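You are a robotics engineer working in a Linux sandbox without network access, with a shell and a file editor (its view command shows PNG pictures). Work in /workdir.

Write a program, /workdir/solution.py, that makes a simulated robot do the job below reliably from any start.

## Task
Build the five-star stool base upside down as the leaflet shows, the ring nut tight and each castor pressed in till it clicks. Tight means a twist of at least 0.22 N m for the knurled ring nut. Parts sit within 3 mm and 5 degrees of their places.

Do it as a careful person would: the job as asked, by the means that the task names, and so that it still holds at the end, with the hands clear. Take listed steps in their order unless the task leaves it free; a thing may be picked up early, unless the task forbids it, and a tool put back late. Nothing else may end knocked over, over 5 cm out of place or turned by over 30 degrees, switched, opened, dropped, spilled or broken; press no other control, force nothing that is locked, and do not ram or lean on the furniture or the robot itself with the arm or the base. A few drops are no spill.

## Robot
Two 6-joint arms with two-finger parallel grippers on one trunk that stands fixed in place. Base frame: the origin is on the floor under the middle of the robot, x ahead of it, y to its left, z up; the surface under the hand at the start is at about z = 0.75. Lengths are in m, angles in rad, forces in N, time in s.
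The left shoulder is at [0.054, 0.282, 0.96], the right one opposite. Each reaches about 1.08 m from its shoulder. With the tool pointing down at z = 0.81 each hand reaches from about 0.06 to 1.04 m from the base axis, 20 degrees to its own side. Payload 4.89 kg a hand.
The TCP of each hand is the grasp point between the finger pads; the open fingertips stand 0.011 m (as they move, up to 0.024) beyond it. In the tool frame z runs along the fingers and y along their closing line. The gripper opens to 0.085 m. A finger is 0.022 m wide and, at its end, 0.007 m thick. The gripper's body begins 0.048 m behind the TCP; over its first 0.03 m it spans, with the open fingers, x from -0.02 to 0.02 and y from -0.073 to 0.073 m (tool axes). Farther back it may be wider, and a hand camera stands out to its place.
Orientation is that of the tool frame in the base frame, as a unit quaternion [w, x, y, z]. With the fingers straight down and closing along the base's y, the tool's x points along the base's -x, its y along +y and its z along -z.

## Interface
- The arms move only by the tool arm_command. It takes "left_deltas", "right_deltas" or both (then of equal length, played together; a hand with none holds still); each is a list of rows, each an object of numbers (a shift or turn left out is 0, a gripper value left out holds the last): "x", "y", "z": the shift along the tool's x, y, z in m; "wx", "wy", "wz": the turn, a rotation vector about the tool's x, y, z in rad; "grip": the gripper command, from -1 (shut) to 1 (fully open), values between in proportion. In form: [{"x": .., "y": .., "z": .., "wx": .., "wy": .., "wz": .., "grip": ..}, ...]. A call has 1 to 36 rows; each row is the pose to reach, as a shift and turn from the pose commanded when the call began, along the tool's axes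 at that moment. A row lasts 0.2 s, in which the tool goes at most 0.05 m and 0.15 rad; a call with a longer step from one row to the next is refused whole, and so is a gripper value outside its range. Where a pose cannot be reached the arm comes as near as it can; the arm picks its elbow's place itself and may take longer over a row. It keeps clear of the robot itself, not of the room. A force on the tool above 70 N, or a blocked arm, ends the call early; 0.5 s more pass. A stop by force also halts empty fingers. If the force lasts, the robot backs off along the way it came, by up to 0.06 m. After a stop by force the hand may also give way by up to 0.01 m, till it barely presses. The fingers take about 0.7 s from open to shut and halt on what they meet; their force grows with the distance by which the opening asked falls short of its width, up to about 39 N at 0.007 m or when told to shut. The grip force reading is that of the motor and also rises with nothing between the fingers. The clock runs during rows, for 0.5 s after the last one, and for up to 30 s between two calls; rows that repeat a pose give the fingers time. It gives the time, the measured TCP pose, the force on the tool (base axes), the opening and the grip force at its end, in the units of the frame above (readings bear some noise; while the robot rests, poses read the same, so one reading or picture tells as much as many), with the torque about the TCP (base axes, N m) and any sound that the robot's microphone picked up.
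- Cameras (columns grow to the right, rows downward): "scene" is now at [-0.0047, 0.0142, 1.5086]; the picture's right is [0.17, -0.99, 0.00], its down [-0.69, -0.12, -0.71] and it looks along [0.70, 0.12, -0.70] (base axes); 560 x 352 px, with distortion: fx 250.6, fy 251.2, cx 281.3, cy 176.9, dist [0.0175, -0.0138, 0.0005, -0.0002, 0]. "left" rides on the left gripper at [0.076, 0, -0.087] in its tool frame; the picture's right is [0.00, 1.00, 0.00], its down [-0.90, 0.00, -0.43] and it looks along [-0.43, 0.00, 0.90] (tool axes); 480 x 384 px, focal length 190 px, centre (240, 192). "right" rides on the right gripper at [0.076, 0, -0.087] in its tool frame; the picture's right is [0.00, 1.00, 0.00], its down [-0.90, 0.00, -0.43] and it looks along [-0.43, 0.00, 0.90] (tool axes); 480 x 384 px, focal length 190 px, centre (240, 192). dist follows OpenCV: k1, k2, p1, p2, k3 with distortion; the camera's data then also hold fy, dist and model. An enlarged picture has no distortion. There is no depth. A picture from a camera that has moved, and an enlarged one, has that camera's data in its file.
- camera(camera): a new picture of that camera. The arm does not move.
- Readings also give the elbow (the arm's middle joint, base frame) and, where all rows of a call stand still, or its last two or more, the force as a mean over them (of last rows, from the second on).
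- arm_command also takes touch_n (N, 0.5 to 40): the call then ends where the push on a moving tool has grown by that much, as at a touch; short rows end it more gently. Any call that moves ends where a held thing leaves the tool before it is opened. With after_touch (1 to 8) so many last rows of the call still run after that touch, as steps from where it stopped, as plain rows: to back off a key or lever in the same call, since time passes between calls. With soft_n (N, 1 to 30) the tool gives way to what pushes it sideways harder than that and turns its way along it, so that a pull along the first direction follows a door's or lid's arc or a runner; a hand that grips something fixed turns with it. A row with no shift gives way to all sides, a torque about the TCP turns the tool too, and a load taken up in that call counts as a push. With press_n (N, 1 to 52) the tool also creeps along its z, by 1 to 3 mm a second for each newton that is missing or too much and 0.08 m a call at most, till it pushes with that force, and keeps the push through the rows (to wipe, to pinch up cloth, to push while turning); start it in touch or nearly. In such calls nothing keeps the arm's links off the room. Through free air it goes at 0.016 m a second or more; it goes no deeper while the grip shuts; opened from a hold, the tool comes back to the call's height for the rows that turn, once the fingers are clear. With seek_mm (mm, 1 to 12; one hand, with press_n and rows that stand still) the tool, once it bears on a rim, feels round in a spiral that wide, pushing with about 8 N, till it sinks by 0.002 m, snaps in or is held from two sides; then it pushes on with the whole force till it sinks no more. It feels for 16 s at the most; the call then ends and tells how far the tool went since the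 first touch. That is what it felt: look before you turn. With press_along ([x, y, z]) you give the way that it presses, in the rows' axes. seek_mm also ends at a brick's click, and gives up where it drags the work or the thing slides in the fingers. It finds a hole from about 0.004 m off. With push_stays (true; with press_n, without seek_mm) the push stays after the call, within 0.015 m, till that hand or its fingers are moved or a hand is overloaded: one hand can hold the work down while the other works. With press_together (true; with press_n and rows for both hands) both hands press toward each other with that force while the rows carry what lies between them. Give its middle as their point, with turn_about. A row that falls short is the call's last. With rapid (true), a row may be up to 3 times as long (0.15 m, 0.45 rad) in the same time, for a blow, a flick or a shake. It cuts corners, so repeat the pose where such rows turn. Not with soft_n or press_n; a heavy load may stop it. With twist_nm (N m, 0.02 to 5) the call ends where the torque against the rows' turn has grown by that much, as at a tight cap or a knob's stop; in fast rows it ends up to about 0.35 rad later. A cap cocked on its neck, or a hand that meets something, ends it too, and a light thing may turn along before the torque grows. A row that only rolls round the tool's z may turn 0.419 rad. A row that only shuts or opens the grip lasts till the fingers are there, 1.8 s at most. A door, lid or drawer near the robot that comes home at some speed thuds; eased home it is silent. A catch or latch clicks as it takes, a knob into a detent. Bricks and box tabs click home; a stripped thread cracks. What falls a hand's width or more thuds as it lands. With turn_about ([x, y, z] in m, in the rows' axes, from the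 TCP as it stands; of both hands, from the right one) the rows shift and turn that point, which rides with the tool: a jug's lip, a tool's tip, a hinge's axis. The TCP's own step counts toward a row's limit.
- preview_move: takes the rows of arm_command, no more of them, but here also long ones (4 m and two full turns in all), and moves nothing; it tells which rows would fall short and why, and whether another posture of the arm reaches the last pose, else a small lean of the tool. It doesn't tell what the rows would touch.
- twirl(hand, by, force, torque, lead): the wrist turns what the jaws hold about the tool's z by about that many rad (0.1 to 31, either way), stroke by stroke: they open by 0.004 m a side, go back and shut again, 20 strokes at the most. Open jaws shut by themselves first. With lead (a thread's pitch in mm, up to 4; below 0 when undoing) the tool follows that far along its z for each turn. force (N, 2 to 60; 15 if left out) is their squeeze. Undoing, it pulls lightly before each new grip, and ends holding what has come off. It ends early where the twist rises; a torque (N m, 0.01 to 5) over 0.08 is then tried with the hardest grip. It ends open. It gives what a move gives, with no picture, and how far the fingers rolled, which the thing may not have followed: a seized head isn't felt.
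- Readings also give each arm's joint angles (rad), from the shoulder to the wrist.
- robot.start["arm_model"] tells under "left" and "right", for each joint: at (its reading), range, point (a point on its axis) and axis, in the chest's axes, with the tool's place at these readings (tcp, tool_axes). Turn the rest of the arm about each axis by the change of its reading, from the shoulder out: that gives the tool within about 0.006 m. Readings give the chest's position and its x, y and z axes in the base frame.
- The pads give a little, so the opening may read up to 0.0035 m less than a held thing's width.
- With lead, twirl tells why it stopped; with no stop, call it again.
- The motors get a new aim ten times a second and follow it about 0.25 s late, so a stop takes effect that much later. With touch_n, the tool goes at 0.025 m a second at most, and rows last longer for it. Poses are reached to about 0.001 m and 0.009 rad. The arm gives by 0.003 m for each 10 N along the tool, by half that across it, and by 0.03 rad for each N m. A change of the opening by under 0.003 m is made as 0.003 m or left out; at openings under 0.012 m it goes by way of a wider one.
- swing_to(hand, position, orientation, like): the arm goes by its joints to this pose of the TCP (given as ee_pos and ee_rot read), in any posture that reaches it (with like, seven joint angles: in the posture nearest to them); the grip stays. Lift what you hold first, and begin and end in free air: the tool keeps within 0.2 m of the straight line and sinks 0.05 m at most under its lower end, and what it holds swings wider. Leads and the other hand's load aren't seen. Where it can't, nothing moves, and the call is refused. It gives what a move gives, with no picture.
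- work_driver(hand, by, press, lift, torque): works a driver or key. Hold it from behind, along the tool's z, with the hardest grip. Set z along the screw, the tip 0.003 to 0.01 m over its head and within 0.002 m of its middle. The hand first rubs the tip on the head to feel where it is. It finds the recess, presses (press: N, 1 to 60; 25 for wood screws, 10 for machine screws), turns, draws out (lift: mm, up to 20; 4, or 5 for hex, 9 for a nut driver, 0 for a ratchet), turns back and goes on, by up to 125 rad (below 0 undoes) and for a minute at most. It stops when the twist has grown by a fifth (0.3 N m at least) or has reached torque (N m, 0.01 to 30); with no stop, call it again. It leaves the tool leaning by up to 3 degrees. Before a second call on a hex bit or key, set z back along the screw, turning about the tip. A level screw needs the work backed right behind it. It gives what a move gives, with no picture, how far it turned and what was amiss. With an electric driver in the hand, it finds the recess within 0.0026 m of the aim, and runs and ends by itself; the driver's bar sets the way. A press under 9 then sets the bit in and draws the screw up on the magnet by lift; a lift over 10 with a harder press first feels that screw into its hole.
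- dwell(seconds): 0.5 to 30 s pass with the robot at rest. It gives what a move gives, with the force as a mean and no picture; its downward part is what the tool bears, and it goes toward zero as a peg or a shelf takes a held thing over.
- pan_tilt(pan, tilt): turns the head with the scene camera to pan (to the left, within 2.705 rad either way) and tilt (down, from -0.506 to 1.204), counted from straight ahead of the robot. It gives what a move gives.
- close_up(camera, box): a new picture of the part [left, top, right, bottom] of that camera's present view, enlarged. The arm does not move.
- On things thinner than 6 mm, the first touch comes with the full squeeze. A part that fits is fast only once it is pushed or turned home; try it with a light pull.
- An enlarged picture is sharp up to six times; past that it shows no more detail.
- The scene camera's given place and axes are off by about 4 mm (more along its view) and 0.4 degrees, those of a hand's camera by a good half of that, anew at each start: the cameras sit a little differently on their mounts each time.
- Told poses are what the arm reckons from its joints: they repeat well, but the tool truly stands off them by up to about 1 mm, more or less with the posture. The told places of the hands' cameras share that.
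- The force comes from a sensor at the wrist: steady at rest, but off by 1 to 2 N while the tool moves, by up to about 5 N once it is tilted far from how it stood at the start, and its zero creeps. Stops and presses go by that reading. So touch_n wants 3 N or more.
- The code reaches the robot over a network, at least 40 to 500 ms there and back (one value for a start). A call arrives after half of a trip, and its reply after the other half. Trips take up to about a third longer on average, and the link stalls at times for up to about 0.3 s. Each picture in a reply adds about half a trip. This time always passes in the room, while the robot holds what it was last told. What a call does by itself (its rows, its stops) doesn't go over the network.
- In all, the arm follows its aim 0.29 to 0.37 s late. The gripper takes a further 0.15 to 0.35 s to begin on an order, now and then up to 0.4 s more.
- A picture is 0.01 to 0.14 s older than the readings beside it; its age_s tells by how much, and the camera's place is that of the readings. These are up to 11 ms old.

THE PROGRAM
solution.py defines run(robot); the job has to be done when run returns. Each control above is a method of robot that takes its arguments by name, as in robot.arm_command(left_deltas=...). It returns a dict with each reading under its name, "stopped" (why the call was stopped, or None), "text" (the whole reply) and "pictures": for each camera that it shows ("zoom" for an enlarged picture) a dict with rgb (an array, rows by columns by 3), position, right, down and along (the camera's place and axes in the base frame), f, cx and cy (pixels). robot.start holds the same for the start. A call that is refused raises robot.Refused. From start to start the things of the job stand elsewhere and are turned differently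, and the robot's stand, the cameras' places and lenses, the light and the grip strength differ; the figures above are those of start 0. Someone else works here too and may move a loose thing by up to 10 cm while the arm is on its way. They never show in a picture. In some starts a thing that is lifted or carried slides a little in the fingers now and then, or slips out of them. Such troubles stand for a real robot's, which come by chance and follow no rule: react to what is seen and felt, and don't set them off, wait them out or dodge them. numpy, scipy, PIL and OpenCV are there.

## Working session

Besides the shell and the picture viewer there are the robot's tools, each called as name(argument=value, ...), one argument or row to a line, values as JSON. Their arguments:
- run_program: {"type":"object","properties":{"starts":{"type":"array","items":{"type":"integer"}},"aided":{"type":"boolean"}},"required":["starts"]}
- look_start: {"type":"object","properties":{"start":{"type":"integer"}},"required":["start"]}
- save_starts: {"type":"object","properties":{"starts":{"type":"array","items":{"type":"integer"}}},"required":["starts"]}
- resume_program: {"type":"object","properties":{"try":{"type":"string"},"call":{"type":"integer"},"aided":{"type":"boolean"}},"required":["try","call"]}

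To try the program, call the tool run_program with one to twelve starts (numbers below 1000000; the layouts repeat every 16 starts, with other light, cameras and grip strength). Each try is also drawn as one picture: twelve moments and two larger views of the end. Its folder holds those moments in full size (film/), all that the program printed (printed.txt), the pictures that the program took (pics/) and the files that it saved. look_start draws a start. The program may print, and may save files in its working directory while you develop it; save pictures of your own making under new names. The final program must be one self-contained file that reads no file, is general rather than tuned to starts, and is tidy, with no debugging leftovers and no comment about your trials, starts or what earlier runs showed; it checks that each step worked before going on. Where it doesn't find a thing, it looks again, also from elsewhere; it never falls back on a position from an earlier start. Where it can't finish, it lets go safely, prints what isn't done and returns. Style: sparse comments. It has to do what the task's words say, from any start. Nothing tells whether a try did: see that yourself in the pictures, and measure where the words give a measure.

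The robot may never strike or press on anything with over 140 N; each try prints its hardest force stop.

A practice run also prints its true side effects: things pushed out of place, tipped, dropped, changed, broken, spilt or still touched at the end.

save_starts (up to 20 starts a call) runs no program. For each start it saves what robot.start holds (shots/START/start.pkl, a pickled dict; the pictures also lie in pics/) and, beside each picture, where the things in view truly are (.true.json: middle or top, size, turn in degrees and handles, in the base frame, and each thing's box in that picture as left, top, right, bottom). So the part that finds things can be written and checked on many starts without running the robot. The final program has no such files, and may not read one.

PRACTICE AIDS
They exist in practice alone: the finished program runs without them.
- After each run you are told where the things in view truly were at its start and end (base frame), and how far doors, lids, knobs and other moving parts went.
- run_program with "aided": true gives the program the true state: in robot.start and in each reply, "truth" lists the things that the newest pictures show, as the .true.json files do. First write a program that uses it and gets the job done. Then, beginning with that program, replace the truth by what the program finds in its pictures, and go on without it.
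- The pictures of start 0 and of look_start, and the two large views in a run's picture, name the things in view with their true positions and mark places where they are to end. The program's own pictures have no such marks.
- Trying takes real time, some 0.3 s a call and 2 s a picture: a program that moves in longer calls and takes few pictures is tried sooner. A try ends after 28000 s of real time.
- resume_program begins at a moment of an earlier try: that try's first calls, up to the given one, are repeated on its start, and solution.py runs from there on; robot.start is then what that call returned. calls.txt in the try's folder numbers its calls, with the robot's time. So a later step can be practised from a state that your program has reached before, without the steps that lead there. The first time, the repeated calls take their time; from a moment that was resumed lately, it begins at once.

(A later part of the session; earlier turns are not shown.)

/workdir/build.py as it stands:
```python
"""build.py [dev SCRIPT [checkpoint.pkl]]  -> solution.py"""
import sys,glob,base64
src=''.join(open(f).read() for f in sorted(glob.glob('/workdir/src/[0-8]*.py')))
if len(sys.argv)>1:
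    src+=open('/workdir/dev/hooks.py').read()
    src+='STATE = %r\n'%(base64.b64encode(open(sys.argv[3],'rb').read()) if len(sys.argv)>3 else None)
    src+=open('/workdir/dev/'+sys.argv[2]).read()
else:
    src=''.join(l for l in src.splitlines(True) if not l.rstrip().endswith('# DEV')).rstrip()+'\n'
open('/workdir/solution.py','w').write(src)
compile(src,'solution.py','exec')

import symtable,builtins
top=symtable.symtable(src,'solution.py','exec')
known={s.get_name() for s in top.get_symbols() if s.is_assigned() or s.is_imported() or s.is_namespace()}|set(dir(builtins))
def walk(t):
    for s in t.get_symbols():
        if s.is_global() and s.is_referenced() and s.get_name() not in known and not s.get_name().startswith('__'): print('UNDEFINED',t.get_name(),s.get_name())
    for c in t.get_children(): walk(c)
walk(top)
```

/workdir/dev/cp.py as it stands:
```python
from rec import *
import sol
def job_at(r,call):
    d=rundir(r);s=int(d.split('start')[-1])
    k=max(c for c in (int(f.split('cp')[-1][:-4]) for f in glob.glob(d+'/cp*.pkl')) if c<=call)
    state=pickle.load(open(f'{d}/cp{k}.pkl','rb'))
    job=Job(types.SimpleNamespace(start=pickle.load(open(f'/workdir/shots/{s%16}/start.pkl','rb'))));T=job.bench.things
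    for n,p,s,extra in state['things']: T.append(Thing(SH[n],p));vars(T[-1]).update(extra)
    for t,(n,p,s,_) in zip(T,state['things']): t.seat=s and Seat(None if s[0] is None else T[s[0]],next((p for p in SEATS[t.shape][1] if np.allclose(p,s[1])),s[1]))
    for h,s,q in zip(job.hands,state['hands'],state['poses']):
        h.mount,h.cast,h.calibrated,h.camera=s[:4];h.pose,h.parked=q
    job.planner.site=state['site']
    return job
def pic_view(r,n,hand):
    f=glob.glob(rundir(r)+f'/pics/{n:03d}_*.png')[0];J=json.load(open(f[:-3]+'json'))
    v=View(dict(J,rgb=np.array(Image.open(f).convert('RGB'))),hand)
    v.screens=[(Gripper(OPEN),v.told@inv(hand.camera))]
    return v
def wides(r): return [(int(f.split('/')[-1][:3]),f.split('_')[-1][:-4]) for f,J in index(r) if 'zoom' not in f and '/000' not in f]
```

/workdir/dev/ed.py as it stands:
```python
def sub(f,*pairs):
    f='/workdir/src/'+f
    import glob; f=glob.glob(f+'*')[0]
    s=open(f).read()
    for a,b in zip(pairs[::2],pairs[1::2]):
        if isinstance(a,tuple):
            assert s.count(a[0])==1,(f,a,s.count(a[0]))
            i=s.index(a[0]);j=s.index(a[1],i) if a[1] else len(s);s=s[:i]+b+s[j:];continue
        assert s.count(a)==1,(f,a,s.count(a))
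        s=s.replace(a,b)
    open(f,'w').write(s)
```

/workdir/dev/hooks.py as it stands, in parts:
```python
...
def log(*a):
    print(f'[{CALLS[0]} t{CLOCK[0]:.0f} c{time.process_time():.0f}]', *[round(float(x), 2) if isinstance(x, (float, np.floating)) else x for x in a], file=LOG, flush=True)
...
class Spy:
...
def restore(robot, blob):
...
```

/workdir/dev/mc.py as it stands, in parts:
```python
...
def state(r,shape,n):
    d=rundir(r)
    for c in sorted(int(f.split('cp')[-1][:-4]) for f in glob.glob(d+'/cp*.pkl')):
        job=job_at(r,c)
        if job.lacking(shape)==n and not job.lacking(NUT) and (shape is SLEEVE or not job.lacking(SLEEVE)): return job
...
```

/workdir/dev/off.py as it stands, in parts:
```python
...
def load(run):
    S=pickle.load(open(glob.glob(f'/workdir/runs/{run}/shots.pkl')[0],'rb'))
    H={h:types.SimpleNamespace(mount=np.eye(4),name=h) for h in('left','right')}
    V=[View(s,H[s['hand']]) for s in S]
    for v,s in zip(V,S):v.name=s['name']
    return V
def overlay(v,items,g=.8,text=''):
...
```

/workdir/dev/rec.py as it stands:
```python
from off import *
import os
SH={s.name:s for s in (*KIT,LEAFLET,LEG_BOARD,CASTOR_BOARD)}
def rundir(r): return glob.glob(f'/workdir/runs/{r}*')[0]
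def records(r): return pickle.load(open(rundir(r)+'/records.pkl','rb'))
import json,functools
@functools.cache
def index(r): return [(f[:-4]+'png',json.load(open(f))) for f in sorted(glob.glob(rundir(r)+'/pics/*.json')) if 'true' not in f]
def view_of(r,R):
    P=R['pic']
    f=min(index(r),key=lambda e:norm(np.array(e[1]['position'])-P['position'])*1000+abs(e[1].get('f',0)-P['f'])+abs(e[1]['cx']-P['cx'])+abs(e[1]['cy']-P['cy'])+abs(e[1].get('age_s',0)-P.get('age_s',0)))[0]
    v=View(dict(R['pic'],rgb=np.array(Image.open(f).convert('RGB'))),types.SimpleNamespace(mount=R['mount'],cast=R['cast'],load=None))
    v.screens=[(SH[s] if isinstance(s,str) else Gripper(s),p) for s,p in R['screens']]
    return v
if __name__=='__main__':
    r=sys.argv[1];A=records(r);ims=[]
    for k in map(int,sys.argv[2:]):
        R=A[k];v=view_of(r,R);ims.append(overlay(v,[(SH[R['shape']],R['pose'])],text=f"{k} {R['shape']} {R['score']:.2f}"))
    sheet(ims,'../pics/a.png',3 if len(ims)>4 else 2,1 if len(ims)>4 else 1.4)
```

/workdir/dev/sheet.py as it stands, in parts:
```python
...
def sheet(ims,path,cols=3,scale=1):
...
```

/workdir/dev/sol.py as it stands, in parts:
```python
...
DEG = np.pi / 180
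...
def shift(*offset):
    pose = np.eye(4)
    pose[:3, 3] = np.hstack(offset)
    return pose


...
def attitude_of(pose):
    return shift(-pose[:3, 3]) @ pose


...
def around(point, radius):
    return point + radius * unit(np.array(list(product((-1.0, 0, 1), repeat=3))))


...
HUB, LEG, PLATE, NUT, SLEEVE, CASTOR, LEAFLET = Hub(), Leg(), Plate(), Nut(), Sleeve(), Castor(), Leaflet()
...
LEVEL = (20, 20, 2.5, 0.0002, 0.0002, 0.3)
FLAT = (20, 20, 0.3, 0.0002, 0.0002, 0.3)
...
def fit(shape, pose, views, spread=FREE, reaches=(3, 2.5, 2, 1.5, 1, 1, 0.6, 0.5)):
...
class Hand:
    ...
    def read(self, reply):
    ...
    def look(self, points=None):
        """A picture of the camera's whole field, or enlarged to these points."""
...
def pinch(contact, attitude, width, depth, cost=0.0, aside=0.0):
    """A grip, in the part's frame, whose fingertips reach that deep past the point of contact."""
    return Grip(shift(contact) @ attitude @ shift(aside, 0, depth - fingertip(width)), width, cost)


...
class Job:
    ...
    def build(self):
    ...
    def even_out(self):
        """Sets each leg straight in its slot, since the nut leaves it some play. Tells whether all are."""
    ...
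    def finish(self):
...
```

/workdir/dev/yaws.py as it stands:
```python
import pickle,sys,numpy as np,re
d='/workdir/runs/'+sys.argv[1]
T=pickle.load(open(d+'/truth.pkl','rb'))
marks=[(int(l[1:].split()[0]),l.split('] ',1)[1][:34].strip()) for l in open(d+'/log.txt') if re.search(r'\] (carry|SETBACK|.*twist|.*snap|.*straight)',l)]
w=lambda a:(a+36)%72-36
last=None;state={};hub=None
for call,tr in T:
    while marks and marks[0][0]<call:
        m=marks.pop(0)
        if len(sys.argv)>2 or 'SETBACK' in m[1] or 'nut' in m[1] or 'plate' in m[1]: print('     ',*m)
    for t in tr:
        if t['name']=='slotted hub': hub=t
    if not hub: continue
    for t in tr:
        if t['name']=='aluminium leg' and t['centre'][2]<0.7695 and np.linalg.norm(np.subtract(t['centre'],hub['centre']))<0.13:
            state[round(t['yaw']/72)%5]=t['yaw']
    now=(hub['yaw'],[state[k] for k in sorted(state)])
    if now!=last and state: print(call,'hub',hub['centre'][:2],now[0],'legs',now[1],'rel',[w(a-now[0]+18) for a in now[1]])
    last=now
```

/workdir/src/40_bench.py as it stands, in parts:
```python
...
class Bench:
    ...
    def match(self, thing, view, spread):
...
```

run_program(
  starts=[141,136],
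  aided=true,
)

```text
start 141: the program ran to its end; ended at 551 s after 295 calls; force stops 0; side effects: none; picture: runs/062_start141/film.png
truly, at the start (base frame, m): slotted hub middle [0.73, 0.259, 0.783], turned -146.0 degrees; aluminium leg middle [0.625, 0.561, 0.777], turned -90.0 degrees; nylon sleeve middle [0.552, -0.095, 0.76], turned 55.0 degrees; aluminium leg middle [0.681, 0.561, 0.777], turned -90.0 degrees; nylon sleeve middle [0.662, 0.012, 0.76], turned 148.0 degrees; aluminium leg middle [0.737, 0.562, 0.777], turned -90.0 degrees; nylon sleeve middle [0.615, -0.073, 0.771], turned 90.0 degrees; aluminium leg middle [0.793, 0.562, 0.777], turned -90.0 degrees; nylon sleeve middle [0.786, -0.045, 0.771], turned 60.0 degrees; aluminium leg middle [0.849, 0.562, 0.777], turned -90.0 degrees; nylon sleeve middle [0.944, 0.013, 0.762], turned -159.0 degrees; retaining plate middle [0.94, 0.608, 0.767], turned -90.0 degrees; push-in castor middle [0.562, -0.197, 0.78], turned 170.0 degrees; push-in castor middle [0.681, -0.14, 0.789], turned 71.0 degrees; push-in castor middle [0.664, -0.264, 0.774], turned 127.0 degrees; push-in castor middle [0.801, -0.151, 0.783], turned 159.0 degrees
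truly, at the end (base frame, m): slotted hub middle [0.73, 0.259, 0.783], turned -146.0 degrees; aluminium leg middle [0.625, 0.561, 0.777], turned -90.0 degrees; nylon sleeve middle [0.72, 0.399, 0.759], turned 87.0 degrees; aluminium leg middle [0.681, 0.561, 0.777], turned -90.0 degrees; nylon sleeve middle [0.634, 0.38, 0.762], turned 152.0 degrees; aluminium leg middle [0.737, 0.562, 0.777], turned -90.0 degrees; nylon sleeve middle [0.615, -0.073, 0.771], turned 90.0 degrees; aluminium leg middle [0.793, 0.562, 0.777], turned -90.0 degrees; nylon sleeve middle [0.786, -0.045, 0.771], turned 60.0 degrees; aluminium leg middle [0.849, 0.562, 0.777], turned -90.0 degrees; nylon sleeve middle [0.944, 0.013, 0.762], turned -159.0 degrees; retaining plate middle [0.94, 0.608, 0.767], turned -90.0 degrees; push-in castor middle [0.562, -0.197, 0.78], turned 170.0 degrees; push-in castor middle [0.663, 0.049, 0.78], turned -60.0 degrees; push-in castor middle [0.664, -0.264, 0.774], turned 127.0 degrees; push-in castor middle [0.801, -0.151, 0.783], turned 159.0 degrees
0 sleeve off [ 0. -1. -0.] 80
1 sleeve off [ 3. 12. -0.] 80
2 sleeve off [-1. -2.  0.] 0
3 sleeve off [ -4. -11.  -0.] 80
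4 sleeve off [ 3. 17. -0.] 80
5 no way to take a castor
6 no way to take a castor
7 no way to take a castor
8 no way to take a castor
9 no way to take a castor
10 castor off [ 0. -1. -1.] 108
11 no way to take a castor
12 no way to take a castor

start 136: the program ran to its end; ended at 583 s after 312 calls; force stops 0; side effects: none; picture: runs/062_start136/film.png
truly, at the start (base frame, m): slotted hub middle [0.76, 0.262, 0.783], turned 96.0 degrees; aluminium leg middle [0.632, 0.628, 0.777], turned -90.0 degrees; nylon sleeve middle [0.554, 0.023, 0.76], turned -105.0 degrees; aluminium leg middle [0.688, 0.628, 0.777], turned -90.0 degrees; nylon sleeve middle [0.649, 0.052, 0.762], turned 20.0 degrees; aluminium leg middle [0.744, 0.628, 0.777], turned -90.0 degrees; nylon sleeve middle [0.722, 0.0, 0.771], turned -82.0 degrees; aluminium leg middle [0.8, 0.629, 0.777], turned -90.0 degrees; nylon sleeve middle [0.85, 0.099, 0.762], turned -14.0 degrees; aluminium leg middle [0.856, 0.629, 0.777], turned -90.0 degrees; nylon sleeve middle [0.89, 0.03, 0.771], turned 171.0 degrees; retaining plate middle [1.011, 0.683, 0.765], turned 100.0 degrees; push-in castor middle [0.549, -0.072, 0.778], turned -11.0 degrees; push-in castor middle [0.639, -0.043, 0.783], turned 8.0 degrees; push-in castor middle [0.723, -0.139, 0.783], turned 25.0 degrees; push-in castor middle [0.819, -0.063, 0.803], turned -90.0 degrees
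truly, at the end (base frame, m): slotted hub middle [0.76, 0.262, 0.783], turned 96.0 degrees; aluminium leg middle [0.632, 0.628, 0.777], turned -90.0 degrees; nylon sleeve middle [0.618, 0.46, 0.76], turned -84.0 degrees; aluminium leg middle [0.688, 0.628, 0.777], turned -90.0 degrees; nylon sleeve middle [0.649, 0.052, 0.762], turned 20.0 degrees; aluminium leg middle [0.744, 0.628, 0.777], turned -90.0 degrees; nylon sleeve middle [0.722, 0.0, 0.771], turned -82.0 degrees; aluminium leg middle [0.8, 0.629, 0.777], turned -90.0 degrees; nylon sleeve middle [0.85, 0.099, 0.762], turned -14.0 degrees; aluminium leg middle [0.856, 0.629, 0.777], turned -90.0 degrees; nylon sleeve middle [0.89, 0.03, 0.771], turned 171.0 degrees; retaining plate middle [1.011, 0.683, 0.765], turned 100.0 degrees; push-in castor middle [0.549, -0.072, 0.778], turned -11.0 degrees; push-in castor middle [0.639, -0.043, 0.783], turned 8.0 degrees; push-in castor middle [0.723, -0.139, 0.783], turned 25.0 degrees; push-in castor middle [0.819, -0.063, 0.803], turned -90.0 degrees
0 sleeve off [ 3.  6. -0.] 80
1 sleeve off [ 3.  4. -0.] 80
2 sleeve off [-5. -5.  0.] 80
3 sleeve off [ 1. -1. -0.] 80
4 sleeve off [ 8. -1. -0.] 80
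5 no way to take a castor
6 no way to take a castor
7 no way to take a castor
8 no way to take a castor
9 no way to take a castor
10 no way to take a castor
11 no way to take a castor
12 no way to take a castor
```

```bash
cd /workdir && python3 - <<'E'
import base64
b=base64.b64encode(open('runs/050_start124/cp544.pkl','rb').read()).decode()
open('dev/rs.py','w').write(f'''BLOB={b!r}
def run(robot):
    job = restore(Spy(robot), BLOB); state = pickle.loads(base64.b64decode(BLOB))
    job.planner.site = state['site']
    for h, q in zip(job.hands, state['poses']): h.parked = q[1]
    print(job.build() and job.even_out()); job.finish()
''')
E
python3 build.py dev rs.py
```

```text
(no output)
```

resume_program(
  try="050_start124",
  call=544,
  aided=true,
)

```text
start 124: the program ran to its end; ended at 1574 s after 238 calls; force stops 0; side effects: none; picture: runs/063_start124/film.png
truly, at the start (base frame, m): slotted hub middle [0.79, 0.138, 0.783], turned -25.0 degrees; aluminium leg middle [0.608, 0.475, 0.777], turned -90.0 degrees; nylon sleeve middle [0.607, -0.183, 0.771], turned -74.0 degrees; aluminium leg middle [0.664, 0.475, 0.777], turned -90.0 degrees; nylon sleeve middle [0.773, -0.073, 0.76], turned 157.0 degrees; aluminium leg middle [0.72, 0.476, 0.777], turned -90.0 degrees; nylon sleeve middle [0.567, -0.106, 0.762], turned -33.0 degrees; aluminium leg middle [0.776, 0.476, 0.777], turned -90.0 degrees; nylon sleeve middle [0.988, -0.115, 0.762], turned -104.0 degrees; aluminium leg middle [0.832, 0.476, 0.777], turned -90.0 degrees; nylon sleeve middle [0.836, -0.118, 0.771], turned 50.0 degrees; retaining plate middle [0.922, 0.522, 0.767], turned -90.0 degrees; push-in castor middle [0.565, -0.301, 0.782], turned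 -22.0 degrees; push-in castor middle [0.751, -0.213, 0.783], turned -169.0 degrees; push-in castor middle [0.754, -0.307, 0.783], turned 12.0 degrees; push-in castor middle [0.82, -0.213, 0.803], turned -90.0 degrees
truly, at the end (base frame, m): slotted hub middle [0.721, 0.133, 0.783], turned -56.0 degrees; aluminium leg middle [0.622, 0.202, 0.768], turned 143.0 degrees; aluminium leg middle [0.756, 0.243, 0.768], turned 71.0 degrees; nylon sleeve middle [0.781, 0.314, 0.776], turned 131.0 degrees; aluminium leg middle [0.837, 0.128, 0.768], turned -1.0 degrees; aluminium leg middle [0.751, 0.016, 0.768], turned -73.0 degrees; nylon sleeve middle [0.557, 0.018, 0.776], turned -85.0 degrees; aluminium leg middle [0.619, 0.062, 0.768], turned -145.0 degrees; nylon sleeve middle [0.774, -0.056, 0.776], turned 48.0 degrees; retaining plate middle [0.718, 0.13, 0.794], turned -121.0 degrees; push-in castor middle [0.549, 0.257, 0.81], turned 143.0 degrees; push-in castor middle [0.545, 0.009, 0.81], turned -145.0 degrees; push-in castor middle [0.928, 0.126, 0.81], turned -1.0 degrees; push-in castor middle [0.778, -0.071, 0.81], turned -73.0 degrees; push-in castor middle [0.786, 0.329, 0.81], turned 71.0 degrees; knurled ring nut middle [0.717, 0.13, 0.809], turned -125.0 degrees
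Trying again: a castor slipped out of the fingers.
True
```

```bash
cd /workdir && grep -E "carry|SETBACK|STOP|grip|lay|straight|gauge" runs/063_start124/log.txt | cut -c1-170 | head -30; python3 build.py; awk 'length>120' solution.py
```

```text
[565 t1171 c20] carry castor left cost 12.98 [1003.35   35.95  777.67] to spot [723.65 276.94 754.02] tilts 27.0 23.09
[568 t1186 c20]   grip 70.8 70 [-0.4  0.1  0.5]
[571 t1192 c22]   lay 0 [-2.48  2.16 -0.37]
[577 t1204 c23] carry castor left cost 5.41 [670.3  293.03 778.27] to seat [780.18 312.88 767.15] tilts 28.93 54.0
[580 t1211 c23]   grip 48.7 49 [-0.1  0.4  1. ]
[582 t1215 c23]    STOP arm_command stopped in row 4 (left hand): the held thing left the tool; the commanded pose is now the measured one
[582 t1215 c23] SETBACK a castor slipped out of the fingers
[604 t1255 c35] carry castor left cost 6.71 [661.68 269.62 772.25] to spot [926.9  220.34 774.5 ] tilts 0.0 0.0
[607 t1266 c35]   grip 57.7 58.03 [0.6 0.1 0.8]
[610 t1271 c36]   lay 0 [-0.23  0.19 -1.96]
[616 t1284 c37] carry castor left cost 4.7 [874.83 249.33 772.38] to seat [780.06 312.77 767.17] tilts 42.0 48.0
[619 t1290 c37]   grip 57.7 58.03 [-0.5  0.9  1.4]
[627 t1306 c39]    STOP arm_command stopped in row 1 (left hand): TOUCH
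[634 t1320 c40]   grip 48.7 49 [0.8 0.2 1. ]
[652 t1347 c42]   gauge 0.92 -1.2 [(np.float64(144.2), np.float64(1.15)), (np.float64(71.3), np.float64(0.21)), (np.float64(-0.3), np.float64(0.7)), (np.float64(-144.9), 
[657 t1360 c42]   grip 49.3 49 [0.1 0.2 0.8]
[657 t1360 c42]   straight 0.7 [ 0.56 -0.16 17.62]
[665 t1376 c42]   grip 48.7 49 [0.3 0.7 0.9]
[665 t1376 c42]   straight 1.15 [-2.59  0.47 17.41]
[679 t1389 c43]   gauge 0.94 -2.68 [(np.float64(143.1), np.float64(1.98)), (np.float64(71.3), np.float64(2.12)), (np.float64(-0.9), np.float64(1.95)), (np.float64(-144.9)
[684 t1404 c44]   grip 48.7 49 [0.5 0.8 0.6]
[684 t1404 c44]   straight 1.93 [ 0.27 -1.5  16.45]
[692 t1418 c44]   grip 48.7 49 [0.  0.2 0.1]
[692 t1418 c44]   straight 1.82 [-1.83 -0.84 17.73]
[700 t1434 c44]   grip 48.7 49 [ 0.8 -0.5  1. ]
[700 t1434 c44]   straight 1.95 [ 0.6  -0.04 17.57]
[708 t1450 c44]   grip 49.3 49 [0.5 0.3 0.8]
[708 t1450 c44]   straight 1.98 [-2.14  0.67 17.51]
[716 t1464 c44]   grip 48.7 49 [0.5 0.  1.1]
[716 t1464 c44]   straight 2.12 [-0.32  1.27 17.29]
                grip = pinch(shape.middle + attitude[:3, 1] * (a + b)[1] / 2, attitude, round(width), depth, cost, aside)
```

```bash
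cd /workdir && grep -E "gauge" runs/063_start124/log.txt | sed 's/np.float64//g' | cut -c1-170; python3 dev/yaws.py 063_start124 | cut -c1-150 | tail -22; cd dev; python3 - <<'E'
from cp import *
r='063_start124';A=records(r);ks=[k for k,R in enumerate(A) if R['shape']=='hub'][:4]
sheet([overlay(view_of(r,A[k]),[(HUB,A[k]['pose'])],g=.55,text=str(k)) for k in ks[:2]],'../pics/a.png',2,1.6)
E
```

```text
[652 t1347 c42]   gauge 0.92 -1.2 [((144.2), (1.15)), ((71.3), (0.21)), ((-0.3), (0.7)), ((-144.9), (-0.01)), ((-72.6), (0.17))]
[679 t1389 c43]   gauge 0.94 -2.68 [((143.1), (1.98)), ((71.3), (2.12)), ((-0.9), (1.95)), ((-144.9), (1.82)), ((-72.6), (1.93))]
[729 t1475 c46]   gauge 0.92 -1.25 [((141.1), (-1.68)), ((69.3), (-1.64)), ((-3.0), (-1.79)), ((-147.0), (-1.81)), ((-74.7), (-1.87))]
[780 t1563 c49]   gauge 0.9 -1.18 [((143.1), (0.06)), ((71.1), (0.05)), ((-1.1), (-0.13)), ((-144.9), (0.2)), ((-72.8), (-0.1))]
548 hub [0.721, 0.133] -56.0 legs [0.0, 72.0, 144.0, -145.0, -73.0] rel [2.0, 2.0, 2.0, 1.0, 1.0]
      582 SETBACK a castor slipped out of th
646 hub [0.721, 0.133] -56.0 legs [0.0, 71.0, 144.0, -145.0, -73.0] rel [2.0, 1.0, 2.0, 1.0, 1.0]
662 hub [0.721, 0.133] -56.0 legs [-1.0, 71.0, 144.0, -145.0, -73.0] rel [1.0, 1.0, 2.0, 1.0, 1.0]
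673 hub [0.721, 0.133] -56.0 legs [-1.0, 71.0, 143.0, -145.0, -73.0] rel [1.0, 1.0, 1.0, 1.0, 1.0]
689 hub [0.721, 0.133] -56.0 legs [-1.0, 71.0, 143.0, -145.0, -75.0] rel [1.0, 1.0, 1.0, 1.0, -1.0]
697 hub [0.721, 0.133] -56.0 legs [-1.0, 71.0, 143.0, -147.0, -75.0] rel [1.0, 1.0, 1.0, -1.0, -1.0]
705 hub [0.721, 0.133] -56.0 legs [-3.0, 71.0, 143.0, -147.0, -75.0] rel [-1.0, 1.0, 1.0, -1.0, -1.0]
713 hub [0.721, 0.133] -56.0 legs [-3.0, 71.0, 141.0, -147.0, -75.0] rel [-1.0, 1.0, -1.0, -1.0, -1.0]
723 hub [0.721, 0.133] -56.0 legs [-3.0, 69.0, 141.0, -147.0, -75.0] rel [-1.0, -1.0, -1.0, -1.0, -1.0]
739 hub [0.721, 0.133] -56.0 legs [-3.0, 69.0, 141.0, -147.0, -73.0] rel [-1.0, -1.0, -1.0, -1.0, 1.0]
747 hub [0.721, 0.133] -56.0 legs [-3.0, 69.0, 141.0, -145.0, -73.0] rel [-1.0, -1.0, -1.0, 1.0, 1.0]
755 hub [0.721, 0.133] -56.0 legs [-1.0, 69.0, 141.0, -145.0, -73.0] rel [1.0, -1.0, -1.0, 1.0, 1.0]
763 hub [0.721, 0.133] -56.0 legs [-1.0, 69.0, 143.0, -145.0, -73.0] rel [1.0, -1.0, 1.0, 1.0, 1.0]
774 hub [0.721, 0.133] -56.0 legs [-1.0, 71.0, 143.0, -145.0, -73.0] rel [1.0, 1.0, 1.0, 1.0, 1.0]
```

View /workdir/pics/a.png

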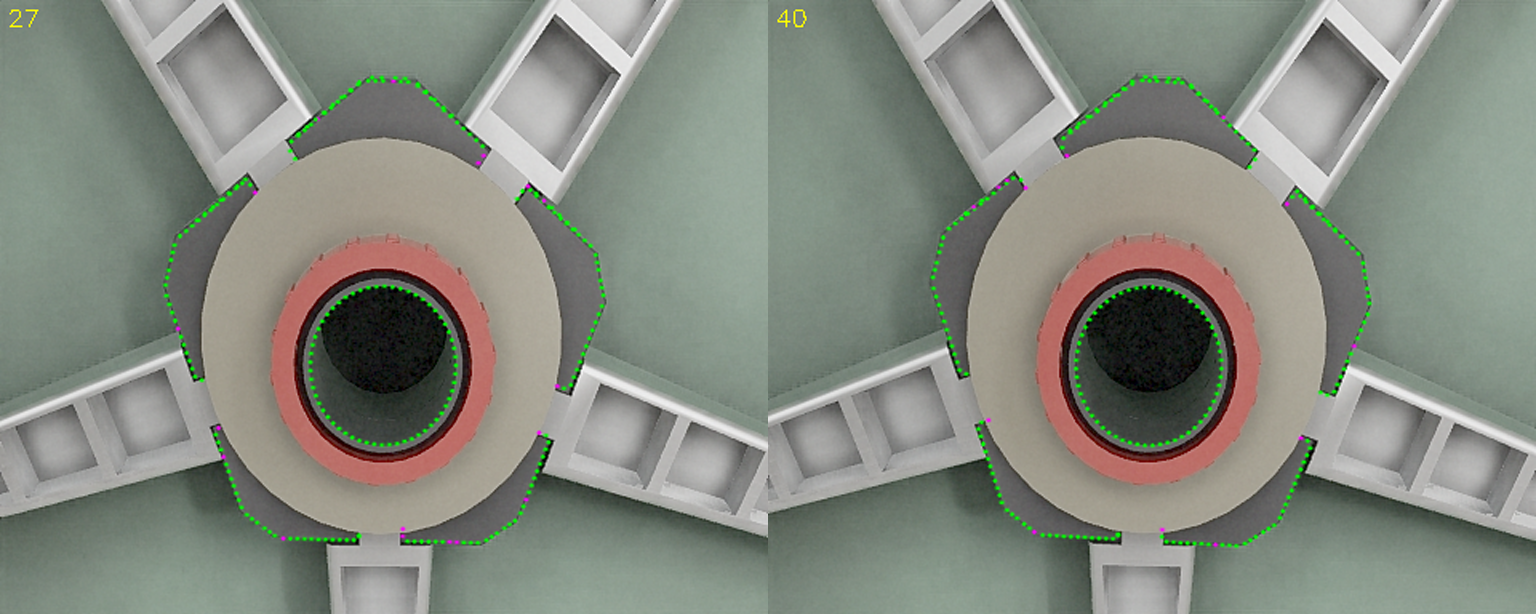

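```bash
cd /workdir/dev && grep -n -E "^(FREE|FLAT|LEVEL|NEAR|STEADY)" ../src/*.py; cat > thub.py <<'E'
from cp import *
import multiprocessing as mp
sol.log=lambda *a:None
def yaw(p): return np.arctan2(p[1,0],p[0,0])/DEG
V={'flat2':(FLAT,(2,)*6),'flat3':(FLAT,(3,)*6),'flat4':(FLAT,(4,)*6),'level':(LEVEL,(3,2.5,2,1.5,1,1,.6,.5)),'level2':(LEVEL,(3,3,2,2,2,2)),'level3':(LEVEL,(3,)*6),'level1.5':(LEVEL,(3,3,2,1.5,1.5,1.5))}
def one(r):
    out=[]
    try:
        A=records(r);T=pickle.load(open(rundir(r)+'/truth.pkl','rb'))
        last=max([0]+[k for k,R in enumerate(A) if R['shape']=='ring nut'])
        for k,R in enumerate(A):
            if R['shape']=='hub' and k>last:
                v=view_of(r,R);t=[x['yaw'] for c,tr in T if c<=R['call'] for x in tr if x['name']=='slotted hub'][-1]-18
                out.append([(yaw(p)-t+36)%72-36 for p in [R['pose']]+[fit(HUB,R['pose'],[v],*a).pose for a in V.values()]])
    except Exception as e: pass
    return np.array(out)
if __name__=='__main__':
    rs=[d.split('/')[-1] for p in ('042','048','049','050','052','063') for d in glob.glob(f'/workdir/runs/{p}*')]
    O=[o for o in mp.Pool(2).map(one,rs) if len(o)];A=np.vstack(O)
    print(['rec',*V],len(O),len(A));print('mean',A.mean(0));print('std',A.std(0));print('max',np.abs(A).max(0));print('within',np.vstack([o-o.mean(0) for o in O]).std(0))
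E
time python3 thub.py
```

```text
../src/30_vision.py:6:FREE = (20, 20, 20, 0.3, 0.3, 0.3)
../src/30_vision.py:7:NEAR = (20, 20, 2.5, 0.3, 0.3, 0.3)
../src/30_vision.py:8:LEVEL = (20, 20, 2.5, 0.0002, 0.0002, 0.3)
../src/30_vision.py:9:FLAT = (20, 20, 0.3, 0.0002, 0.0002, 0.3)
../src/30_vision.py:10:STEADY = (0.6, 0.6, 0.3, 0.0002, 0.0002, 0.3)
['rec', 'flat2', 'flat3', 'flat4', 'level', 'level2', 'level3', 'level1.5'] 39 99
mean [-0.01  0.05  0.07  0.06 -0.06 -0.    0.   -0.  ]
std [0.53 0.43 0.34 0.33 0.35 0.32 0.32 0.34]
max [1.14 1.17 0.92 0.79 0.93 0.7  0.69 0.7 ]
within [0.25 0.22 0.12 0.11 0.15 0.09 0.08 0.09]
real	0m13.295s
user	0m22.482s
sys	0m0.614s
```

```bash
cd /workdir && grep -n "def makeshift_grips" -A32 src/60_plan.py && grep -n "def gauge" -A48 src/70_job.py && awk 'length>120{print FILENAME": "FNR}' src/*.py
```

```text
92:def makeshift_grips(thing):
93-    """Grips from any side, however askew, for a part that lies where no proper grip gets at it."""
94-    shape = thing.shape
95-    points = np.vstack([shape.edges, *shape.blunt])[:, :3] - shape.middle
96-    for spin, tilt, aside, depth in product(spins(10), range(-54, 55, 9), (0, -5, 5), (2, 7, 12)):
97-        attitude = inv(attitude_of(thing.pose)) @ spin @ tilted(tilt)
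98-        between = points @ attitude[:3, :3]
99-        between = between[(np.abs(between[:, 0] - aside) < 11) & (between[:, 2] < depth - 1)]
100-        if len(between):
101-            a, b = between[between[:, 1].argmin()], between[between[:, 1].argmax()]
102-            width, stagger = b[1] - a[1], norm((b - a)[::2])
103-            if 2 * stagger < width < 75:
104-                cost = 6 * stagger / width + (width + norm((a + b)[::2])) / 10 + (abs(aside) + 12 - depth) / 5
105-                grip = pinch(shape.middle + attitude[:3, 1] * (a + b)[1] / 2, attitude, round(width), depth, cost, aside)
106-                if Gripper(width + 6).distance(grip.pose, shape.hull).min() > 0:
107-                    yield grip
108-
109-
110-def squared_up(thing):
111-    """The thing's pose; a round one's is turned about its axis till its y axis is level."""
112-    z = thing.pose[:3, 2]
113-    if not thing.shape.round or norm(z[:2]) < 0.05:
114-        return thing.pose
115-    y = unit(np.cross(Z, z))
116-    return frame(np.cross(y, z), y, z, thing.pose[:3, 3])
117-
118-
119-def blind(hand, shape, grip):
120-    """Whether the hand's camera could not line the held part up with its seat."""
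121-    eye = apply(grip.pose, hand.camera[:3, 3])
122-    if shape is LEG:
123-        return eye[0] > grip.pose[0, 3] or grip.pose[0, 3] > 150
124-    if shape is SLEEVE:
449:    def gauge(self):
450-        """Measures the hub and the legs from one viewpoint."""
451-        hand, hub = self.left, self.bench.seated(HUB)[0]
452-        self.check_star()
453-        pose, score, _ = self.bench.match(hub, hand.look(around(hub.middle, HUB.radius + 6)), FLAT)
454-        require(score > 0.45 and all(self.inspect(hand, leg, FLAT, doubt=5) for leg in self.bench.seated(LEG)),
455-                'the legs could not be measured')
456-        hub.pose = pose
457-        log('  gauge', score, np.arctan2(pose[1, 0], pose[0, 0]) / DEG, [(round(np.arctan2(leg.pose[1, 0], leg.pose[0, 0]) / DEG, 1), round(skew(leg) / DEG, 2)) for leg in self.bench.seated(LEG)])  # DEV
458-
459-    def swing(self, castor):
460-        """Takes a leg by its castor, and swings it to the middle of its play."""
461-        hand, leg, grip = self.left, castor.seat.parent.seat.parent, self.hover(castor)
462-        require(grip is not None, 'a castor is not where it was')
463-        self.grasp(hand, castor, castor.pose @ grip, PRESS_GRIP.width, 70)
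464-        move = about(apply(leg.pose, HINGE), Z * -skew(leg))
465-        log('  straight', skew(leg) / DEG, castor.pose[:3, 3] - apply(leg.pose, BOSS))  # DEV
466-        hand.align(move @ hand.pose)
467-        log('  swung', hand.force, hand.torque)  # DEV
468-        self.bench.displace(leg, move @ leg.pose)
469-        self.release(hand, 66)
470-
471-    # the order of work
472-
473-    def let_go(self):
474-        """Lays down whatever a hand holds, and draws the hands off."""
475-        for hand in self.hands:
476-            if hand.load and hand.gap > 5 and not hand.load.seat:
477-                self.set_down(hand, hand.source)
478-            elif hand.load or hand.pose[2, 3] < 950:
479-                self.release(hand, hand.gap + 12)
480-
481-    def take_stock(self):
482-        self.let_go()
483-        if not self.left.calibrated:
484-            self.survey({HUB: 1, CASTOR: 3})
485-            self.calibrate(self.right, CASTOR)
486-            self.calibrate(self.left, HUB)
487-            self.bench.things.clear()
488-        if self.bench.seated(HUB):
489-            self.check_star()
490-        self.survey(KIT)
491-        self.doubts = 0
492-
493-    def advance(self, shape):
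494-        """Takes the next step toward having all parts of that shape home."""
495-        bench, planner = self.bench, self.planner
496-        planner.due = shape
497-        if self.doubts:
src/40_bench.py: 144
src/60_plan.py: 105
src/70_job.py: 224
src/70_job.py: 435
src/70_job.py: 457
```

```bash
cd /workdir && cat dev/thub.py | head -80; grep -n "^def fit" -A40 src/30_vision.py; grep -n "^LEVEL\|^FLAT\|^def attitude_of\|^def shift" -A4 src/*.py
```

```text
from cp import *
import multiprocessing as mp
sol.log=lambda *a:None
def yaw(p): return np.arctan2(p[1,0],p[0,0])/DEG
V={'flat2':(FLAT,(2,)*6),'flat3':(FLAT,(3,)*6),'flat4':(FLAT,(4,)*6),'level':(LEVEL,(3,2.5,2,1.5,1,1,.6,.5)),'level2':(LEVEL,(3,3,2,2,2,2)),'level3':(LEVEL,(3,)*6),'level1.5':(LEVEL,(3,3,2,1.5,1.5,1.5))}
def one(r):
    out=[]
    try:
        A=records(r);T=pickle.load(open(rundir(r)+'/truth.pkl','rb'))
        last=max([0]+[k for k,R in enumerate(A) if R['shape']=='ring nut'])
        for k,R in enumerate(A):
            if R['shape']=='hub' and k>last:
                v=view_of(r,R);t=[x['yaw'] for c,tr in T if c<=R['call'] for x in tr if x['name']=='slotted hub'][-1]-18
                out.append([(yaw(p)-t+36)%72-36 for p in [R['pose']]+[fit(HUB,R['pose'],[v],*a).pose for a in V.values()]])
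    except Exception as e: pass
    return np.array(out)
if __name__=='__main__':
    rs=[d.split('/')[-1] for p in ('042','048','049','050','052','063') for d in glob.glob(f'/workdir/runs/{p}*')]
    O=[o for o in mp.Pool(2).map(one,rs) if len(o)];A=np.vstack(O)
    print(['rec',*V],len(O),len(A));print('mean',A.mean(0));print('std',A.std(0));print('max',np.abs(A).max(0));print('within',np.vstack([o-o.mean(0) for o in O]).std(0))
215:def fit(shape, pose, views, spread=FREE, reaches=(3, 2.5, 2, 1.5, 1, 1, 0.6, 0.5)):
216-    drift = np.zeros(6)
217-    for k, reach in enumerate(reaches):
218-        if k % 3 == 0:
219-            seen = [(view, view.visible(shape, pose)) for view in views]
220-        pivot = apply(pose, shape.middle)
221-        rows = [misfit(view, pose, edges, pivot, reach) for view, edges in seen if len(edges)]
222-        if not rows:
223-            return Match(pose)
224-        step = solve(np.vstack(rows), spread, drift)
225-        drift += step
226-        pose = shift(step[:3]) @ about(pivot, step[3:]) @ pose
227-    return support(shape, pose, views)
228-
229-
230:def fit_mount(shape, poses, views):
231-    """Corrects the mount of the camera, so that the poses of one part in these views agree."""
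232-    hand, pose = views[0].hand, poses[0]
233-    for reach, tolerance in (0.6, 100), (1, 1), (0.6, 1), (0.5, 1):
234-        pivot, rows = apply(pose, shape.middle), []
235-        for own, view in zip(poses, views):
236-            rows.append(misfit(view, own, view.visible(shape, own), pivot, reach))
237-            rows[-1][:, 0] += rows[-1][:, 2:8] @ np.r_[apply(own, shape.middle) - pivot, rotvec(own @ inv(pose))]
238-            rows[-1][:, 1] *= tolerance
239-        drift = np.r_[np.zeros(6), hand.mount[:3, 3], rotvec(hand.mount)]
240-        step = solve(np.vstack(rows), FREE + (2.5, 2.5, 5, 0.005, 0.005, 0.005), drift)
241-        pose = shift(step[:3]) @ about(pivot, step[3:6]) @ pose
242-        poses = [pose] * len(views)
243-        hand.mount = hand.mount @ shift(step[6:9]) @ turn(step[9:])
244-    return support(shape, pose, views)
245-
246-
247-def rank(shape, view, attitude, places, blur):
248-    """How well the outline matches with the part's middle at each of these nearby places."""
249-    centre = places.mean(axis=0)
250-    pose = shift(centre) @ attitude @ shift(-shape.middle)
251-    edges = shape.sketch(apply(inv(pose), view.eye))
252-    points, _, normals = view.trace(pose, edges)
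253-    maps = view.nearness(blur * view.scale(centre))
254-    bins = np.rint(np.arctan2(normals[:, 1], normals[:, 0]) / np.pi * BINS).astype(np.int32) % BINS
255-    axes = view.pose[:3, :3]
256-    body, moves = np.float32((points - view.eye) @ axes), np.float32((places - centre) @ axes)
257-    zoom = np.float32(view.f) / (moves[:, 2:] + body[:, 2])
258-    u, v = (((moves[:, k, None] + body[:, k]) * zoom + np.float32(view.centre[k] + 1.5))
259-            .clip(0, int(view.size[k]) + 1).astype(np.int32) for k in (0, 1))
260-    values = maps.take((bins * maps.shape[1] + v) * maps.shape[2] + u)
261-    return values.sum(axis=1) / np.maximum((values >= 0).sum(axis=1), 0.8 * len(edges)) / 100
262-
263-
264-def propose(shape, view, guesses, blur):
265-    """Rough matches, best first, from (attitude, places) guesses."""
266-    rough = []
267-    for attitude, places in guesses:
268-        scores = rank(shape, view, attitude, places, blur)
269-        rough.append(Match(shift(places[scores.argmax()]) @ attitude @ shift(-shape.middle), scores.max()))
270-    return sorted(rough, key=lambda match: -match.score)
src/10_geom.py:24:def shift(*offset):
src/10_geom.py-25-    pose = np.eye(4)
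src/10_geom.py-26-    pose[:3, 3] = np.hstack(offset)
src/10_geom.py-27-    return pose
src/10_geom.py-28-
--
src/10_geom.py:65:def attitude_of(pose):
src/10_geom.py-66-    return shift(-pose[:3, 3]) @ pose
src/10_geom.py-67-
src/10_geom.py-68-
src/10_geom.py-69-def level(angle):
--
src/30_vision.py:8:LEVEL = (20, 20, 2.5, 0.0002, 0.0002, 0.3)
src/30_vision.py:9:FLAT = (20, 20, 0.3, 0.0002, 0.0002, 0.3)
src/30_vision.py-10-STEADY = (0.6, 0.6, 0.3, 0.0002, 0.0002, 0.3)
src/30_vision.py-11-BINS = 12
src/30_vision.py-12-
src/30_vision.py-13-
```

```bash
cd /workdir/dev && cat > e1.py <<'EOF'
from ed import sub
sub('60', """                grip = pinch(shape.middle + attitude[:3, 1] * (a + b)[1] / 2, attitude, round(width), depth, cost, aside)
""", """                contact = shape.middle + attitude[:3, 1] * (a + b)[1] / 2
                grip = pinch(contact, attitude, round(width), depth, cost, aside)
""")
sub('70', """        pose, score, _ = self.bench.match(hub, hand.look(around(hub.middle, HUB.radius + 6)), FLAT)
""", """        view = hand.look(around(hub.middle, HUB.radius + 6))
        pose, score, _ = self.bench.match(hub, view, FLAT)
""", """        hub.pose = pose
        log('  gauge', score, np.arctan2(pose[1, 0], pose[0, 0]) / DEG,""", """        hub.pose = shift(pose[:3, 3]) @ attitude_of(fit(HUB, pose, [view], LEVEL, (3,) * 6).pose)
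        log('  gauge', score, np.arctan2(hub.pose[1, 0], hub.pose[0, 0]) / DEG,""")
EOF
python3 e1.py; cd ..; grep -n "def match" -A25 src/40_bench.py; grep -n "def view_of" -A16 dev/cp.py; grep -n "def skew" -A8 src/*.py; grep -n "def even_out" -A22 src/70_job.py; grep -n "def record" -A16 dev/hooks.py
```

```text
166:    def match(self, thing, view, spread):
167-        view.screens[1:] = [(other.shape, other.pose) for other in self.all(*KIT) if other is not thing]
168-        shape = thing.shape
169-        if thing is view.hand.load:
170-            match = pivoted(shape, thing.pose, view.hand.pose, [view])
171-        else:
172-            steps = disc(5 if spread is STEADY else 0, 1.6)
173-            match = best_of(fit(shape, shift(step) @ thing.pose, [view], spread) for step in steps)
174-            match = settle(shape, match, [view], spread)
175-            match = flattened(shape, match, [view]) if spread in (FREE, NEAR) else match
176-            if shape is SLEEVE and not thing.seat:
177-                match = match._replace(pose=self.grounded(shape, match.pose, view.eye))
178-        note(thing, view, match)  # DEV
179-        return match
180-
181-    def vacant(self, thing):
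182-        """Whether the part keeps out of all others."""
183-        spacing = min(0.8 * thing.shape.radius, 24)
184-        return all(np.mean(other.shape.distance(other.pose, thing.hull) < -1) < 0.2
185-                   and (other.shape is not thing.shape or norm(other.middle - thing.middle) > spacing)
186-                   for other in self.all(*KIT) if other is not thing)
187-
188-    def follow_star(self, view):
189-        """Moves what is built so far to where the view shows it."""
190-        star, core = self.seated(*KIT), self.seated(PLATE) or self.seated(HUB)
191-        shape, middle = core[0].shape, core[0].middle
src/70_job.py:25:def skew(leg):
src/70_job.py-26-    """How far a leg is swung out of the middle of its slot's play."""
src/70_job.py-27-    x, y, _ = apply(inv(leg.seat.parent.pose @ leg.seat.place) @ leg.pose, BOSS) - HINGE
src/70_job.py-28-    return np.arctan2(y, x)
src/70_job.py-29-
src/70_job.py-30-
src/70_job.py-31-def seems_seated(thing, seat):
src/70_job.py-32-    error = inv(seat.parent.pose @ seat.place) @ thing.pose
src/70_job.py-33-    return (norm(error[:2, 3]) < 7 and error[2, 3] < 7 and tilt_of(error) < 12 * DEG
534:    def even_out(self):
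535-        """Sets each leg straight in its slot, since the nut leaves it some play. Tells whether all are."""
536-        for attempt in range(8):
537-            try:
538-                self.let_go()
539-                self.gauge()
540-                askew = [castor for castor in self.bench.seated(CASTOR)
541-                         if abs(skew(castor.seat.parent.seat.parent)) > (0.5 + 0.1 * attempt) * DEG]
542-                if not askew:
543-                    return True
544-                for castor in askew:
545-                    self.swing(castor)
546-            except (Setback, self.robot.Refused) as trouble:
547-                print(f'Trying again: {trouble}.')
548-                log('SETBACK', trouble)  # DEV
549-        return False
550-
551-    def finish(self):
552-        for _ in range(3):
553-            try:
554-                self.let_go()
555-                for hand in self.hands:
556-                    self.park(hand)
```

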